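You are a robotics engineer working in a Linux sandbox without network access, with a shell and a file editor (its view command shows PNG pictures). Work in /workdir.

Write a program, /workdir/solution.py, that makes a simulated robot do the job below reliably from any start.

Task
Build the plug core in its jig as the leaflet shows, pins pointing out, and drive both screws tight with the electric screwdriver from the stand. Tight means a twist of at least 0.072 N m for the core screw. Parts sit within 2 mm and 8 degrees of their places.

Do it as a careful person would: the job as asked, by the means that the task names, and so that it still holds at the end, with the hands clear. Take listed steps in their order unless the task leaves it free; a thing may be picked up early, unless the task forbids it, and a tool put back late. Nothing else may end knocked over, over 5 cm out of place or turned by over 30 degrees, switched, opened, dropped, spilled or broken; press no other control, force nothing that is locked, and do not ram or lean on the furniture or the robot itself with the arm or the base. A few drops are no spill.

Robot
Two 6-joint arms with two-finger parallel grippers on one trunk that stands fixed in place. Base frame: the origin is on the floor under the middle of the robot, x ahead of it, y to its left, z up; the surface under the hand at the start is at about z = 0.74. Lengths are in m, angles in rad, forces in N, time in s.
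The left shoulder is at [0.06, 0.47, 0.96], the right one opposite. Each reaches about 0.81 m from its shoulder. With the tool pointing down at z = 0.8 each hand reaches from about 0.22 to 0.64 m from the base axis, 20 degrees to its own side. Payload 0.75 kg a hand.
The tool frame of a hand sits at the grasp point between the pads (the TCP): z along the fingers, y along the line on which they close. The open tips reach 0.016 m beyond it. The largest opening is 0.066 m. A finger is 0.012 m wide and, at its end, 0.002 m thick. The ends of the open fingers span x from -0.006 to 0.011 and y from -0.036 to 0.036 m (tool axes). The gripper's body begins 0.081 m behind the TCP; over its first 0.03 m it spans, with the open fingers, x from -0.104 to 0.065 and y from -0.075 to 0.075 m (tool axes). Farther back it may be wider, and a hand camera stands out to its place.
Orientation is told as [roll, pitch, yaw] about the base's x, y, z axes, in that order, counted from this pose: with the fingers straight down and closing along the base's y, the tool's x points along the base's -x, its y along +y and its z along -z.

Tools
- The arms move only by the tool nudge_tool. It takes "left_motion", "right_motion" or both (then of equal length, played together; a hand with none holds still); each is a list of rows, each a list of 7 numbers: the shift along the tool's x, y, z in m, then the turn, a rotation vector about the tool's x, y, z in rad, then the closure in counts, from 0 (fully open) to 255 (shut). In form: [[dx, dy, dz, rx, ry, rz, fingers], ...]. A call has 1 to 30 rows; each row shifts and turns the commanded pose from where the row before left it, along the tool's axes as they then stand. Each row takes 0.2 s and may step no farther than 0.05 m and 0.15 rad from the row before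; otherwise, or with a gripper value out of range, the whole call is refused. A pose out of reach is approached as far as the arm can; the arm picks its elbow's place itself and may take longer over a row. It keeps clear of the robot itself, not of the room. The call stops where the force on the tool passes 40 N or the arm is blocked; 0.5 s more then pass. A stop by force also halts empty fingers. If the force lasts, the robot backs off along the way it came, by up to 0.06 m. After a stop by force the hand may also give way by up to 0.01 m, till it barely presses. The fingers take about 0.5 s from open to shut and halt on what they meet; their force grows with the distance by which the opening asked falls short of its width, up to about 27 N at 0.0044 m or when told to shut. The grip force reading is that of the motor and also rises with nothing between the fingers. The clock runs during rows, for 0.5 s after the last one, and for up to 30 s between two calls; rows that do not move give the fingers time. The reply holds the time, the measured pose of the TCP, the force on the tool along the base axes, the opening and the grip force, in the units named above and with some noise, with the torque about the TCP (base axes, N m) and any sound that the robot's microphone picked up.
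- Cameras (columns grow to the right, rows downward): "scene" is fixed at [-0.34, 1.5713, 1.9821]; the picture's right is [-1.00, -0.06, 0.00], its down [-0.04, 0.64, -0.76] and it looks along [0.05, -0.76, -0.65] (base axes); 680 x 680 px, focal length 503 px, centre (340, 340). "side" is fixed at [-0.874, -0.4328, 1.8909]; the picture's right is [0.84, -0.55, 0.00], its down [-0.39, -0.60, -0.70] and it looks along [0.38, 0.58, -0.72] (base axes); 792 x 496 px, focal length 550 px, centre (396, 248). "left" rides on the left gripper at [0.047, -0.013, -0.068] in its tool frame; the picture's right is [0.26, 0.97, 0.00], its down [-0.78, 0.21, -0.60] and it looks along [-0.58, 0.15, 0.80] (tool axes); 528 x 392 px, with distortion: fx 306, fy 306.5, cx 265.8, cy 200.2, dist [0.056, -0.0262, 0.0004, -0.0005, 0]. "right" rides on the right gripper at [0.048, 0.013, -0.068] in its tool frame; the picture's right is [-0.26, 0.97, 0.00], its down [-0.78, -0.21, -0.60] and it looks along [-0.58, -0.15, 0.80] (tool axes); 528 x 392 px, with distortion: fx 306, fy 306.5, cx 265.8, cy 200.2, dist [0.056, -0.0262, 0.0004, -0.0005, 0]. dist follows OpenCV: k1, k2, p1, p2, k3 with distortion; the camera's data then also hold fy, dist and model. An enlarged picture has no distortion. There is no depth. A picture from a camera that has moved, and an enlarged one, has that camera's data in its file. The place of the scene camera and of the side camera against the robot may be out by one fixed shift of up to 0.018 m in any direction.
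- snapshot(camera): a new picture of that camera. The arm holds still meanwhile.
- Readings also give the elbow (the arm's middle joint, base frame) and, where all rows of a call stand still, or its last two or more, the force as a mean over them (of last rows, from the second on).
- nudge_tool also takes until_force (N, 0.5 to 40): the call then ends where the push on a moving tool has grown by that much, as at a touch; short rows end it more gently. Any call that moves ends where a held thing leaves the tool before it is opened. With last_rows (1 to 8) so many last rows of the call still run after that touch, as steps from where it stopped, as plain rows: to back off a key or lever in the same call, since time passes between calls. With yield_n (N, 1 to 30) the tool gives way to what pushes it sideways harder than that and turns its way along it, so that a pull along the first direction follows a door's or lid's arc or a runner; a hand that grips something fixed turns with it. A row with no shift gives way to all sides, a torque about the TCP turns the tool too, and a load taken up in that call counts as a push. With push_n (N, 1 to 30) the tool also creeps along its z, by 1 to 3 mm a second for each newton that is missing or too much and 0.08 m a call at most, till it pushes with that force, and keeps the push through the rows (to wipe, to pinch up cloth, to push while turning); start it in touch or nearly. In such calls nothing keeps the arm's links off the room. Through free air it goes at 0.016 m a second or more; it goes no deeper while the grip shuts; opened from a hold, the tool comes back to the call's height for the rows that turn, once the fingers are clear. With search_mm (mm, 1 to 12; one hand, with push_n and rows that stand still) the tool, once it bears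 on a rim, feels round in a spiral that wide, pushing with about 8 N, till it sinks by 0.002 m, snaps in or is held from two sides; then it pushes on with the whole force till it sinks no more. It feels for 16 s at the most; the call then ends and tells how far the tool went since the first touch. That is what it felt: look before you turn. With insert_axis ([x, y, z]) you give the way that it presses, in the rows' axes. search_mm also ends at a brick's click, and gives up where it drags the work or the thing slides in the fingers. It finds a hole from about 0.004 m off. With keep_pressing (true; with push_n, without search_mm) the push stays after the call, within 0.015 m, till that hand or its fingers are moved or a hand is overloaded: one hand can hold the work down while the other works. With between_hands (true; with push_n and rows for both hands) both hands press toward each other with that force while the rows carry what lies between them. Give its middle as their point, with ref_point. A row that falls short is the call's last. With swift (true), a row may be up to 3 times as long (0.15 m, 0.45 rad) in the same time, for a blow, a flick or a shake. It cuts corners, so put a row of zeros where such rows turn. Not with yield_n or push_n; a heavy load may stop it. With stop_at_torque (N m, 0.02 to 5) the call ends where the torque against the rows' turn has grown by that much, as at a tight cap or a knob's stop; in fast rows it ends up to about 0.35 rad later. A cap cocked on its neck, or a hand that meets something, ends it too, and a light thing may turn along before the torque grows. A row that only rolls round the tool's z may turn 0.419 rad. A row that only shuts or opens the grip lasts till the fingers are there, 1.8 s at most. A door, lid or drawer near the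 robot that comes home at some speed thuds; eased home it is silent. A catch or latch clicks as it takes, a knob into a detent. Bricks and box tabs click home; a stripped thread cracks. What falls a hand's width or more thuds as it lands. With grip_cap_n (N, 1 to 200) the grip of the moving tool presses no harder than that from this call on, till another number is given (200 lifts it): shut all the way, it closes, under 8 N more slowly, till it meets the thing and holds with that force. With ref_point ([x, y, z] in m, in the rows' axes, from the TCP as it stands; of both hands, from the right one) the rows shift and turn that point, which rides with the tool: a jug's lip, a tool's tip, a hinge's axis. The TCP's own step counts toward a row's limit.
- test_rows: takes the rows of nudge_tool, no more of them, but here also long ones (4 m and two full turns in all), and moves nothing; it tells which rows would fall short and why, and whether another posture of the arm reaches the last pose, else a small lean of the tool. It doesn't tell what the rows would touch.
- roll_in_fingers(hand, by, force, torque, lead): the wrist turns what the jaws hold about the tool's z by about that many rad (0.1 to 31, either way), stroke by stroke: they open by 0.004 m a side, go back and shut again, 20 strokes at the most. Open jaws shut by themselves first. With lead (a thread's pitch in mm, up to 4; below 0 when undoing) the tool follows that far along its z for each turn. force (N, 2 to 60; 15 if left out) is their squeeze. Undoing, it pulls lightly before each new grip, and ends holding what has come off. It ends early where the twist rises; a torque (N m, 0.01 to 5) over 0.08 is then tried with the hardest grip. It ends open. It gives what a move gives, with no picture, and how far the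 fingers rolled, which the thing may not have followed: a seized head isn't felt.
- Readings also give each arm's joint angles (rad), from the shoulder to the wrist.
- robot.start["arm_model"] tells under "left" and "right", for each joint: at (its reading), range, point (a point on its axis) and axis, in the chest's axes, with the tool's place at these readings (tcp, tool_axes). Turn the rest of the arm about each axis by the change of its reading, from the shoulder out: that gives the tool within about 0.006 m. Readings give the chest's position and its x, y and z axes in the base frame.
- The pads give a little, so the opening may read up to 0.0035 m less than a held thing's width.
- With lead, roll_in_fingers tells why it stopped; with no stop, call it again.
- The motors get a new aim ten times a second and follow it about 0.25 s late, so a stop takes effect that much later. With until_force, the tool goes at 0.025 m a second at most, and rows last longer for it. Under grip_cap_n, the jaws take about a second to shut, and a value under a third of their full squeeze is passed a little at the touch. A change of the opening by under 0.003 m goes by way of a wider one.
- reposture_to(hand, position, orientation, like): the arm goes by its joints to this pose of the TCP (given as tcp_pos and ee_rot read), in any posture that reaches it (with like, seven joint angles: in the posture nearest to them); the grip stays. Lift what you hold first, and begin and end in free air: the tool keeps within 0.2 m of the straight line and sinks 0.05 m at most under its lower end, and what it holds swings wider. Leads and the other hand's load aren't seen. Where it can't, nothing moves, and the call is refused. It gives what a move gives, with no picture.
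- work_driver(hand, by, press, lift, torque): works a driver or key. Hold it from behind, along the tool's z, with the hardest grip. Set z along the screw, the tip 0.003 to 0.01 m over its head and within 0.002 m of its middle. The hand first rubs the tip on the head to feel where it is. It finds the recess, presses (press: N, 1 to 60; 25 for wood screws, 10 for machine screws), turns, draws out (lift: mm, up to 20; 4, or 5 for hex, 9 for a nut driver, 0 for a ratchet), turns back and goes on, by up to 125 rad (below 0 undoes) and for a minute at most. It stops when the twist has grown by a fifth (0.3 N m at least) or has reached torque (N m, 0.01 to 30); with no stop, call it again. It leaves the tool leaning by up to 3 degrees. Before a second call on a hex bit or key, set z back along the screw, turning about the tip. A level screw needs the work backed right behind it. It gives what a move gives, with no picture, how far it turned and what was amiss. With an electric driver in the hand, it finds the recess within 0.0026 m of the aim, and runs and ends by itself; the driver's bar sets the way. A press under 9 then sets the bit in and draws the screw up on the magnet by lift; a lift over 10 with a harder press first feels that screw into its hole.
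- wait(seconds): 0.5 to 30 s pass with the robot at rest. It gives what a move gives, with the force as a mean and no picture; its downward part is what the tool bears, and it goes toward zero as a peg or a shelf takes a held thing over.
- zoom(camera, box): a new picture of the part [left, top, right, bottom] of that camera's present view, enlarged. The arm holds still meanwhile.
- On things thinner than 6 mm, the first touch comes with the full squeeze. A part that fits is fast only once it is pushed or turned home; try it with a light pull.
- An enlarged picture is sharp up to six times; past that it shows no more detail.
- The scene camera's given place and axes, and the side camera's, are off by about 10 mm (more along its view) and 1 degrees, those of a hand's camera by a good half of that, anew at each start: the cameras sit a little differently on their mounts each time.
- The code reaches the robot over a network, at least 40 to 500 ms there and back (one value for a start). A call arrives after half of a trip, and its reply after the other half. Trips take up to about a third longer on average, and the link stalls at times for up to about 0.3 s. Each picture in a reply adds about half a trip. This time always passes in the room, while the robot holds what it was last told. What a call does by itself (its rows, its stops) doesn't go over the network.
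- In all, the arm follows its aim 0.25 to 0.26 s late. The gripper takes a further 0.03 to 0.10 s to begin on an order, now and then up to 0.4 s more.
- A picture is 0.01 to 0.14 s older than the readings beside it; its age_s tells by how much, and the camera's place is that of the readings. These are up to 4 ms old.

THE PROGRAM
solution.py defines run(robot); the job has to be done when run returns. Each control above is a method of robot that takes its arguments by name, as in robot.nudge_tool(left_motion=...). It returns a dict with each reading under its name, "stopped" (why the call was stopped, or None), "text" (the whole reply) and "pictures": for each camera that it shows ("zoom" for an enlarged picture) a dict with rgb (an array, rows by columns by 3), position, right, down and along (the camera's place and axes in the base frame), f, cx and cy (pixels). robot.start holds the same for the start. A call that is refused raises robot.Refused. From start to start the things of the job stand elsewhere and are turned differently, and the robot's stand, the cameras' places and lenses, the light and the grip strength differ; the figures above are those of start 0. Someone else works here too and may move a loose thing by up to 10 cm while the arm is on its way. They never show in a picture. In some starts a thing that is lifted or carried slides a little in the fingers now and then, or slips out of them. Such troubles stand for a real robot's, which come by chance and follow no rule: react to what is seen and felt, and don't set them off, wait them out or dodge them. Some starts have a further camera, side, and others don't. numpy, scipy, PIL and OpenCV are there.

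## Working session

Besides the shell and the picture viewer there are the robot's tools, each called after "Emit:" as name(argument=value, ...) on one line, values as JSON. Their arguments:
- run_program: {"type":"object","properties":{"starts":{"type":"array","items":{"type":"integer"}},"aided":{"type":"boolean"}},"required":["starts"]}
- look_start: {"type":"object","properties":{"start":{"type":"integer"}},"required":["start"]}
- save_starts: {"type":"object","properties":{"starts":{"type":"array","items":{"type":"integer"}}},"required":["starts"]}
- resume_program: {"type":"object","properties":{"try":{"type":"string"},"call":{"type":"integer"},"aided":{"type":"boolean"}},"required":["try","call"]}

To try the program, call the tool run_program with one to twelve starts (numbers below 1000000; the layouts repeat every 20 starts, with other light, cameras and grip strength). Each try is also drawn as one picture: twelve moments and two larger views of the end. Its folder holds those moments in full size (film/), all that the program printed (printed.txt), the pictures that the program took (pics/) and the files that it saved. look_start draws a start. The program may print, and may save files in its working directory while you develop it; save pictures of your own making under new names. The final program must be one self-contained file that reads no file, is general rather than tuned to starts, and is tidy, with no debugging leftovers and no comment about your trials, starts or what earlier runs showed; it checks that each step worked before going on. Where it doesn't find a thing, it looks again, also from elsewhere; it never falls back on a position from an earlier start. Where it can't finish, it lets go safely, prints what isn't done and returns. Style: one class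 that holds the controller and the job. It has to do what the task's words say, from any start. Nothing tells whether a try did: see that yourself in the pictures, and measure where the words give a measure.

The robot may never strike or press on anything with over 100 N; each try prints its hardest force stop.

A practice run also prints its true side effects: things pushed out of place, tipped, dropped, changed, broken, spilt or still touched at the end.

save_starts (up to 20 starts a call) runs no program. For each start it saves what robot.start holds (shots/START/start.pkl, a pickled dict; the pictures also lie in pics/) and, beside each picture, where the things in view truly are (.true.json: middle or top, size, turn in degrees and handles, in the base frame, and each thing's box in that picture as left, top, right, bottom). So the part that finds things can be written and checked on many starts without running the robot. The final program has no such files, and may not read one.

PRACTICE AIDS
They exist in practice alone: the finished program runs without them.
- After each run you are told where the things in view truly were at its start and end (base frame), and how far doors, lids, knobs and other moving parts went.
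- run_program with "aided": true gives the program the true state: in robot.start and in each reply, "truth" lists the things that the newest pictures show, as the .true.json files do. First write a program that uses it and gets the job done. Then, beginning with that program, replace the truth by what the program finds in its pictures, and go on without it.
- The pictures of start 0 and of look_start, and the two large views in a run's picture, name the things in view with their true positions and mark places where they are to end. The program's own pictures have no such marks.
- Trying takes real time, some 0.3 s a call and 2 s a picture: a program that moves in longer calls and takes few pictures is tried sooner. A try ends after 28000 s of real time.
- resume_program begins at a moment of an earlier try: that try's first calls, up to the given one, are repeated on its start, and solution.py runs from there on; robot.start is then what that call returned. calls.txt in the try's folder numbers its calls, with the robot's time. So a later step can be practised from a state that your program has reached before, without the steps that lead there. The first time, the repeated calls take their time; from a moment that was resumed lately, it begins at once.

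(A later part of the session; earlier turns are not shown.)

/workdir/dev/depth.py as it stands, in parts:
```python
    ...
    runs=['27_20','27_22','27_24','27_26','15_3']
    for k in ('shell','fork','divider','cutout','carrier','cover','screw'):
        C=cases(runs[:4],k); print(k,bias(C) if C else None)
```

View /workdir/v/m.png

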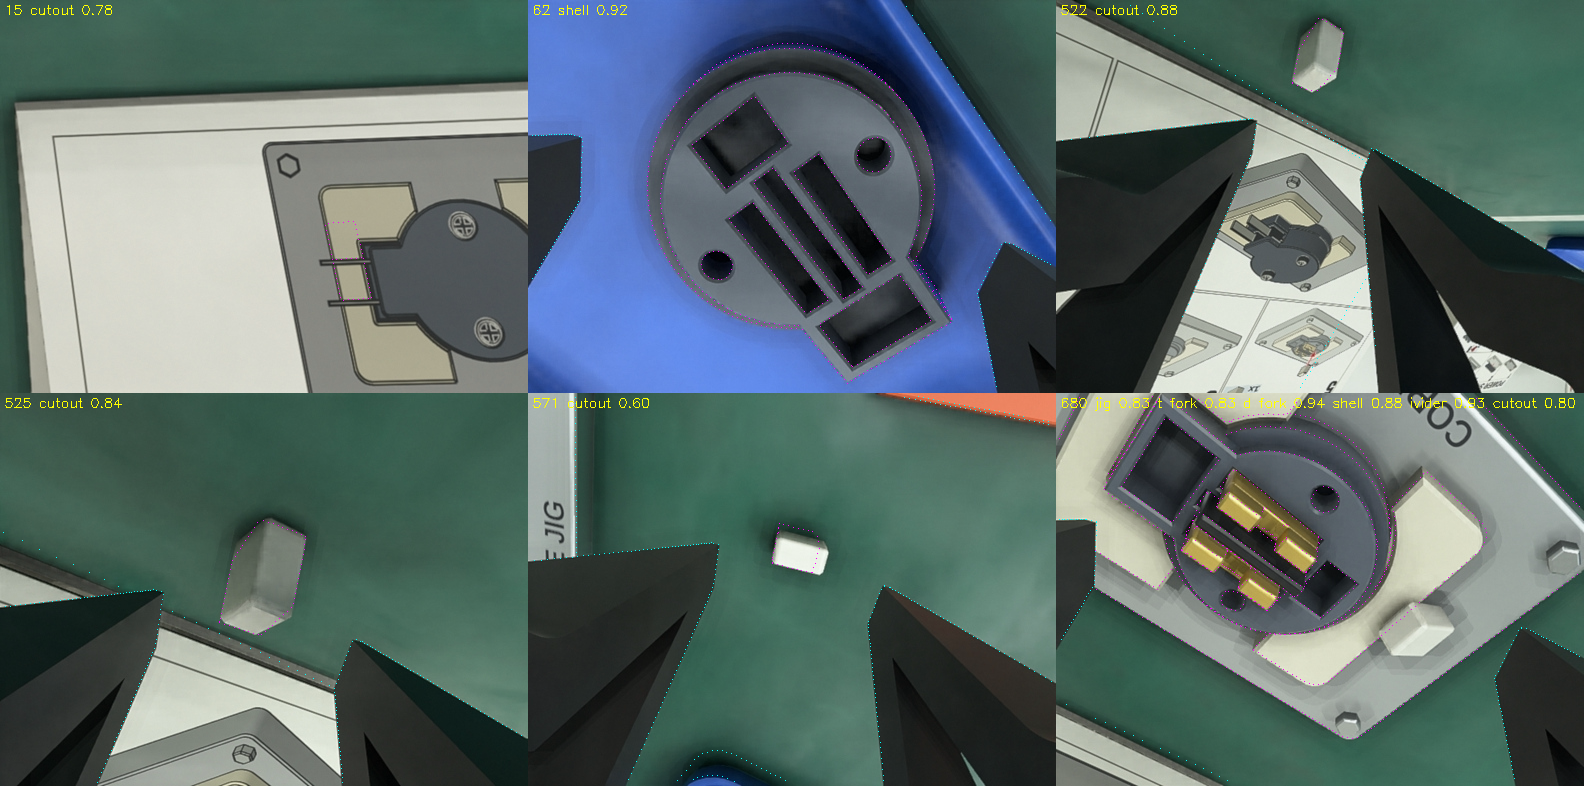

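```bash
cd /workdir && ./lg 30_26 190 800 130 | grep -E "PLAN|MISHAP|PUT|put at|pinch|recognise.*True" | sed 's/np.int64//' | cut -c1-120; grep -o "^\[[0-9]*\] TRUTH\|('divider'[^)]*)" runs/030_start26/log.txt | tr '\n' ' ' | sed "s/TRUTH//g; s/'divider', //g"; echo; n=$(grep "STEP drive first" runs/030_start20/log.txt | grep -o "[0-9]*"); ./lg 30_20 $n 900 400 'CHECKPOINT|TRUTH|approach|MAP|ERR|held|travel' | sed -E 's/([12]fork|divider|cutout|carrier|shell|jig|cover|driver) [0-9./]+ \([^)]*\)? ?//g' | grep -E "S up|FELT|MISHAP|STEP" | cut -c1-220
```

```text
[196]recognise r 2fork [ 372.39 -121.98] True 2fork 0.94/357 (0.1 -2.3 -3.6|-3.8 -0.1 -8.2) 0.9s
[196]PLAN 2fork right lean 16 ((16), 0) at (380.0 -127.6 741.9|90.0 0.0 -98.6) None 6.3s
[222]pinch 2fork 16 14.7
[226]PUT DOWN 2fork
[245]put at (275.9 -69.1 742.0|90.0 0.0 150.0)
[245]PLAN 2fork left lean 36 ((22), 0) at (275.9 -69.1 742.0|90.0 0.0 150.0) None 0.2s
[266]pinch 2fork 22 20.6
[379]PUT DOWN 2fork
[397]put at (272.1 -60.3 740.0|0.0 0.0 150.0)
[397]PLAN 2fork right lean 12 ((22), 0) at (272.1 -60.3 740.0|0.0 0.0 150.0) None 0.2s
[418]pinch 2fork 22 20.8
[452]PLAN divider right lean 10 ((26), 0) at (307.7 -260.2 743.9|1.7 0.1 -110.2) holder 0.3s
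[470]pinch divider 26 24.9
[497]PUT DOWN divider
[513]put at (277.3 -59.5 742.5|58.7 5.5 -93.3)
[513]PLAN divider right lean -11 ((26), 0) at (277.3 -59.5 742.5|58.7 5.5 -93.3) None 0.3s
[518]MISHAP the divider is not where it was
[526]recognise r divider [271.73 -59.26] True divider 0.95/732 (-2.6 -0.3 17.1|-0.5 -7.6 16.2) 1.0s
[526]PLAN divider right lean -39 ((26), 0) at (280.0 -60.6 742.5|90.0 0.0 -88.9) None 0.3s
[539]pinch divider 26 24.8
[545]MISHAP stopped in row 12 (right hand): the held thing left the tool; the commanded pose is now the measured one
[560]recognise r divider [416.06 -44.32] True divider 0.87/406 (0.1 2.1 -5.0|-2.3 29.8 -4.1) 2.0s
[560]PLAN divider right lean 9 ((3), 0) at (416.9 -47.2 763.1|5.2 -49.1 -73.9) jig 0.3s
[564]MISHAP the divider is not where it was
[568]recognise r divider [417.91 -44.  ] True divider 0.77/352 (0.6 -4.7 0.4|-7.2 3.4 -12.2) 3.3s
[568]PLAN divider left lean 48 ((16), 0) at (425.5 -40.4 769.7|84.7 -31.7 -84.6) jig 7.8s
[574]MISHAP there is no room for that grip on the divider
[575]PLAN divider right lean 4 ((16), 0) at (427.5 -28.2 769.9|84.9 -37.8 -89.3) jig 7.7s
[598]pinch divider 16 22.1
[598]MISHAP the fingers missed the divider
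[603]PLAN divider right lean 36 ((3), 0) at (427.0 -24.4 770.4|91.4 -50.4 -90.4) jig 8.0s
[608]MISHAP the divider is not where it was
[614]recognise r divider [411.39 -21.49] True divider 0.81/451 (7.9 -4.7 -7.8|-29.2 -26.0 23.1) 1.7s
[614]PLAN divider left lean 32 ((26), 0) at (415.0 -44.9 772.4|88.4 -21.8 -178.8) jig 0.3s
[620]MISHAP there is no room for that grip on the divider
[621]PLAN divider right lean -29 ((26), 12) at (418.5 -44.5 762.1|93.9 -24.0 179.7) jig 0.4s
[631]MISHAP there is no room for that grip on the divider
[636]PLAN divider right lean -44 ((26), 0) at (417.6 -44.1 760.1|94.4 -0.8 -179.3) jig 0.3s
[658]pinch divider 26 23.3
[666]PUT DOWN divider
[681]put at (418.8 -128.2 741.5|-90.0 0.0 -120.0)
[681]PLAN divider right lean -45 ((26), 0) at (418.8 -128.2 741.5|-90.0 0.0 -120.0) None 0.3s
[686]MISHAP the divider is not where it was
[695]recognise r divider [ 414.33 -147.44] True divider 0.85/274 (-9.1 1.1 -1.3|1.7 3.1 16.6) 0.9s
[695]PLAN divider right lean 6 ((26), 0) at (408.2 -133.5 756.0|180.0 0.0 151.4) None 0.3s
[715]pinch divider 26 31.9
[715]MISHAP the fingers missed the divider
[720]PLAN divider right lean 16 ((26), 0) at (413.6 -125.1 756.1|180.0 0.0 151.1) None 0.3s
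[744]pinch divider 26 31.5
[744]MISHAP the fingers missed the divider
[749]PLAN divider right lean -6 ((26), 0) at (411.5 -127.5 756.2|180.0 0.0 151.0) None 0.3s
[768]pinch divider 26 32.4
[768]MISHAP the fingers missed the divider
[111]  [163]  [187]  (308, -262, 752, -111.0, 0) [452]  [518]  (274, -61, 742, 91.0, 90) [545]  (308, -87, 742, 82.0, 90) [564]  (308, -87, 742, 82.0, 90) [574]  (308, -87, 742, 82.0, 90) [598]  [608]  [620]  (308, -87, 742, 82.0, 90) [631]  [686]  [715]  [744]  [768]  [768]  
[569]STEP drive 1screw
[611]FELT 12.39
[617]S up [ 1.39 -0.06 23.52] [-0.5, 1.2, -4.2] [([0.437, 0.139, 0.769], 0, 29.0), ([0.404, 0.14, 0.774], 0, 59.0), ([0.439, 0.142, 0.954], 1, -90.0), ([0.438, 0.14, 0.801], None, -2815.1)]
[617]MISHAP the 1screw has not come tight
[641]FELT 12.33
[647]S up [ 0.59 -1.37 22.42] [1.6, 2.0, -4.2] [([0.437, 0.139, 0.769], 0, 29.0), ([0.404, 0.14, 0.774], 0, 59.0), ([0.436, 0.142, 0.951], 2, -90.0), ([0.437, 0.136, 0.799], None, -4789.3)]
[647]MISHAP the 1screw has not come tight
[668]FELT 12.76
[674]S up [ 1.78  0.48 21.59] [1.0, 1.3, -4.7] [([0.437, 0.139, 0.769], 0, 24.0), ([0.404, 0.14, 0.774], 0, 59.0), ([0.438, 0.141, 0.954], 1, -99.0), ([0.438, 0.139, 0.801], None, -6659.2)]
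[674]MISHAP the 1screw has not come tight
[693]FELT 20.03
[699]S up [-1.97  0.11 20.21] [2.0, 1.9, -4.7] [([0.436, 0.14, 0.769], 0, 20.0), ([0.403, 0.14, 0.774], 0, 60.0), ([0.435, 0.142, 0.953], 1, -89.0), ([0.435, 0.138, 0.8], None, -8802.8)]
[699]STEP drive 2screw
[717]FELT 12.06
[723]S up [ 0.34  0.33 20.64] [1.8, 1.4, -4.6] [([0.437, 0.14, 0.769], 0, 20.0), ([0.404, 0.14, 0.769], 0, 150.0), ([0.403, 0.14, 0.953], 1, -89.0), ([0.404, 0.139, 0.801], None, -11648.4)]
[723]MISHAP the 2screw has not come tight
[744]FELT 12.8
[747]MISHAP the bit is not in the head of the 2screw
[767]MISHAP the bit is not in the head of the 2screw
[787]FELT 16.77
[793]S up [ 0.42 -0.39 18.17] [0.0, 0.5, -4.6] [([0.437, 0.14, 0.769], 0, 19.0), ([0.404, 0.14, 0.769], 0, 145.0), ([0.404, 0.142, 0.951], 1, -99.0), ([0.404, 0.138, 0.798], None, -16681.9)]
[793]STEP return_driver
```

```bash
cd /workdir && Z='s/(1fork|jig|carrier|[12]screw|cutout|holder) [0-9./]+ \([^)]*\)? ?//g'; ./lg 30_26 266 312 260 'CHECKPOINT|TRUTH|approach' | sed -E "$Z" | cut -c1-130; echo; ./lg 30_26 452 500 300 'CHECKPOINT|TRUTH|approach' | sed -E "$Z; s/2fork [0-9./]+ \([^)]*\)? ?//g" | cut -c1-130; python dev/ov.py 30_26 $(grep -E "^\[(27.|28.|29.|47.|48.|49[0-7])\] +held" runs/030_start26/log.txt | grep -o "^\[[0-9]*" | tr -d '[' | uniq| sed -n '1,3p;5,7p')
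```

```text
[266]pinch 2fork 22 20.6
[271]travel l [-1.21  1.07  1.12  1.14  0.95 -1.94] (0.2 1.5 -5.6|0.1 0.1 0.3)
[272]study l shell 0.97/1270 (0.1 0.0|-0.6) 2fork 0.94/337 (0.3 0.1 1.7|0.2 -0.7 0.1)
[272]held True (1.0 0.9 38.2|0.7 0.0 -0.3)
[276]study l shell 0.88/2079 (0.2 0.2|-0.4) 2fork 0.89/317 (-0.9 0.6 2.1|0.6 0.1 0.9)
[276]held True (0.3 0.7 16.9|-9.2 -2.8 -1.2)
[276]FEEL 2fork [-1.  1.]
[283]lower 4 (-1.4 0.7 -4.5|0.2 0.1 0.0) [-0.2  1.7  3.5] (1.6 0.5 7.5|-8.9 -3.7 -0.1)
[284]stir (1.9 1.0 7.8|-8.6 -4.1 -0.3) [ 0.7 -1.1  0.1] -0.2
[285]stir (-0.3 0.6 7.4|-8.8 -3.9 -0.3) [ 0.7 -3.8  1.6] -2.2
[286]stir (-1.0 0.9 7.2|-8.9 -3.8 -0.5) [ 0.8 -3.1  2.5] -3.4
[287]stir (-1.4 1.5 6.7|-8.7 -4.1 -0.4) [ 1.1 -3.   3.3] -4.0
[288]stir (-2.2 1.4 6.6|-8.8 -3.7 -0.5) [ 1.4 -1.8  4. ] -4.0
[289]stir (-2.1 1.7 6.3|-8.6 -3.7 -0.5) [-0.7 -1.2  6.8] -4.0
[289]lower 0 (-0.0 0.0 -6.3|3.6 -8.7 0.5) [-0.7 -1.2  6.8] (-2.1 1.7 6.3|-8.6 -3.7 -0.5)
[290]study l shell 0.84/1454 (-0.1 -0.1|-1.1) 2fork 0.91/390 (-0.7 0.0 -0.3|0.7 0.6 -1.1)
[290]held True (-1.6 1.4 6.9|-9.2 -4.9 0.3)
[295]study l shell 0.90/2039 (0.3 -0.1|-1.0) 2fork 0.97/318 (-0.0 -0.0 0.6|-1.4 -0.2 2.6)
[295]held True (-1.5 -0.3 14.3|-9.3 7.1 -0.6)
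[295]FEEL 2fork [1. 1.]
[307]lower 8 (-1.0 0.8 -4.6|0.3 0.2 0.2) [ 1.  -0.4  3.3] (-0.1 0.1 7.6|-8.8 3.2 -0.2)
[308]stir (-0.3 -0.1 7.8|-8.8 3.3 0.2) [-0.3  1.5  1.4] -0.4
[309]stir (0.9 0.1 7.6|-9.0 3.0 0.1) [-0.9  1.2  2.2] -1.7
[310]stir (0.9 2.1 7.6|-8.9 3.3 0.2) [-3.2  4.2  5.2] -2.5
[311]stir (0.9 2.4 7.6|-8.9 3.5 0.3) [-1.5  2.8  2.2] -1.9
[312]stir (1.3 2.6 7.5|-8.9 3.6 0.4) [-1.7  3.2  5.1] -2.8

[452]study r shell 0.90/2074 (-0.2 0.0|-0.1) 
[452]SITS 2fork True
[452]STEP fit divider
[452]PLAN divider right lean 10 (np.int64(26), 0) at (307.7 -260.2 743.9|1.7 0.1 -110.2) holder 0.3s
[454]travel r [0.59 0.49 1.91 0.23 0.83 0.78] (-3.2 -1.6 -4.2|-0.6 0.5 -0.0)
[455]study r divider 0.93/225 (0.5 -0.2 -0.0|-1.4 0.0 0.4) 
[459]study r divider 0.94/394 (0.6 0.2 -0.0|-0.2 0.1 0.4)
[468]lower 4 (-0.1 -0.6 0.2|0.7 -0.3 0.1) [ 0.5 -0.1  1.3] 
[470]pinch divider 26 24.9
[476]travel r [ 0.97  1.08  0.8  -0.17  1.16 -2.11] (1.6 -0.6 -1.2|0.0 -0.0 0.4)
[477]study r shell 0.81/1621 (0.5 -0.2|1.0) divider 0.85/278 (0.7 1.2 1.3|-0.1 -2.2 0.1) 
[477]held True (-0.8 -0.8 35.3|-2.1 -0.2 -1.6)
[482]study r shell 0.90/2010 (-0.0 0.0|0.1) divider 0.83/386 (-0.1 0.2 -0.8|-1.5 0.2 2.8) 
[482]study r shell 0.89/2020 (-0.0 -0.0|0.1) divider 0.85/384 (2.9 1.0 -3.0|-1.3 6.2 -0.8) 
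[482]held True (-0.5 0.8 23.9|16.9 1.8 -2.1)
[482]FEEL divider [ 1. -1.]
[489]lower 2 (-0.6 -1.4 -9.1|-0.5 0.1 -0.0) [-0.3 -1.2  4.2] (-2.3 1.5 12.1|10.1 3.5 -0.0)
[490]stir (-0.4 0.4 12.4|10.4 3.3 0.3) [0.7 1.  1.3] 0.0
[491]stir (0.4 0.0 12.6|10.3 3.6 0.1) [2.6 3.6 0.2] -1.4
[492]stir (2.7 0.1 12.6|10.4 3.2 0.3) [3.5 3.7 1. ] -3.2
[493]stir (3.0 -0.1 12.7|10.5 3.3 0.3) [3.1 2.9 0.5] -4.0
[494]stir (4.0 -0.5 12.8|10.4 3.2 0.0) [4.8 2.1 3.1] -4.0
[495]stir (4.1 -0.5 12.6|10.4 3.3 -0.2) [4.5 0.2 5.4] -4.0
[495]lower 0 (0.0 0.0 -10.6|-3.3 10.4 0.2) [4.5 0.2 5.4] (4.1 -0.5 12.6|10.4 3.3 -0.2)
[496]study r shell 0.78/2020 (0.2 -0.9|-0.8) divider 0.79/362 (0.3 0.0 -0.5|-1.2 3.8 2.3) 
[496]study r shell 0.80/1735 (0.1 -0.9|-1.0) divider 0.88/422 (-1.3 -1.1 7.7|0.8 63.1 -0.2) 
[496]held True (1.4 10.4 15.5|76.6 11.2 -5.0)
[497]PUT DOWN divider
[498]travel r [ 1.08  1.01  0.98  0.03  1.16 -2.08] (-0.8 -0.6 0.3|-0.1 -0.2 -0.3)
[500]study r divider 0.70/510 (0.6 -2.0 -1.2|0.0 0.8 0.2)
[500]study r divider 0.72/516 (0.8 -1.9 -1.6|0.5 1.2 0.6)
[500]held True (-14.5 -98.3 23.1|59.8 4.2 -5.6)
```

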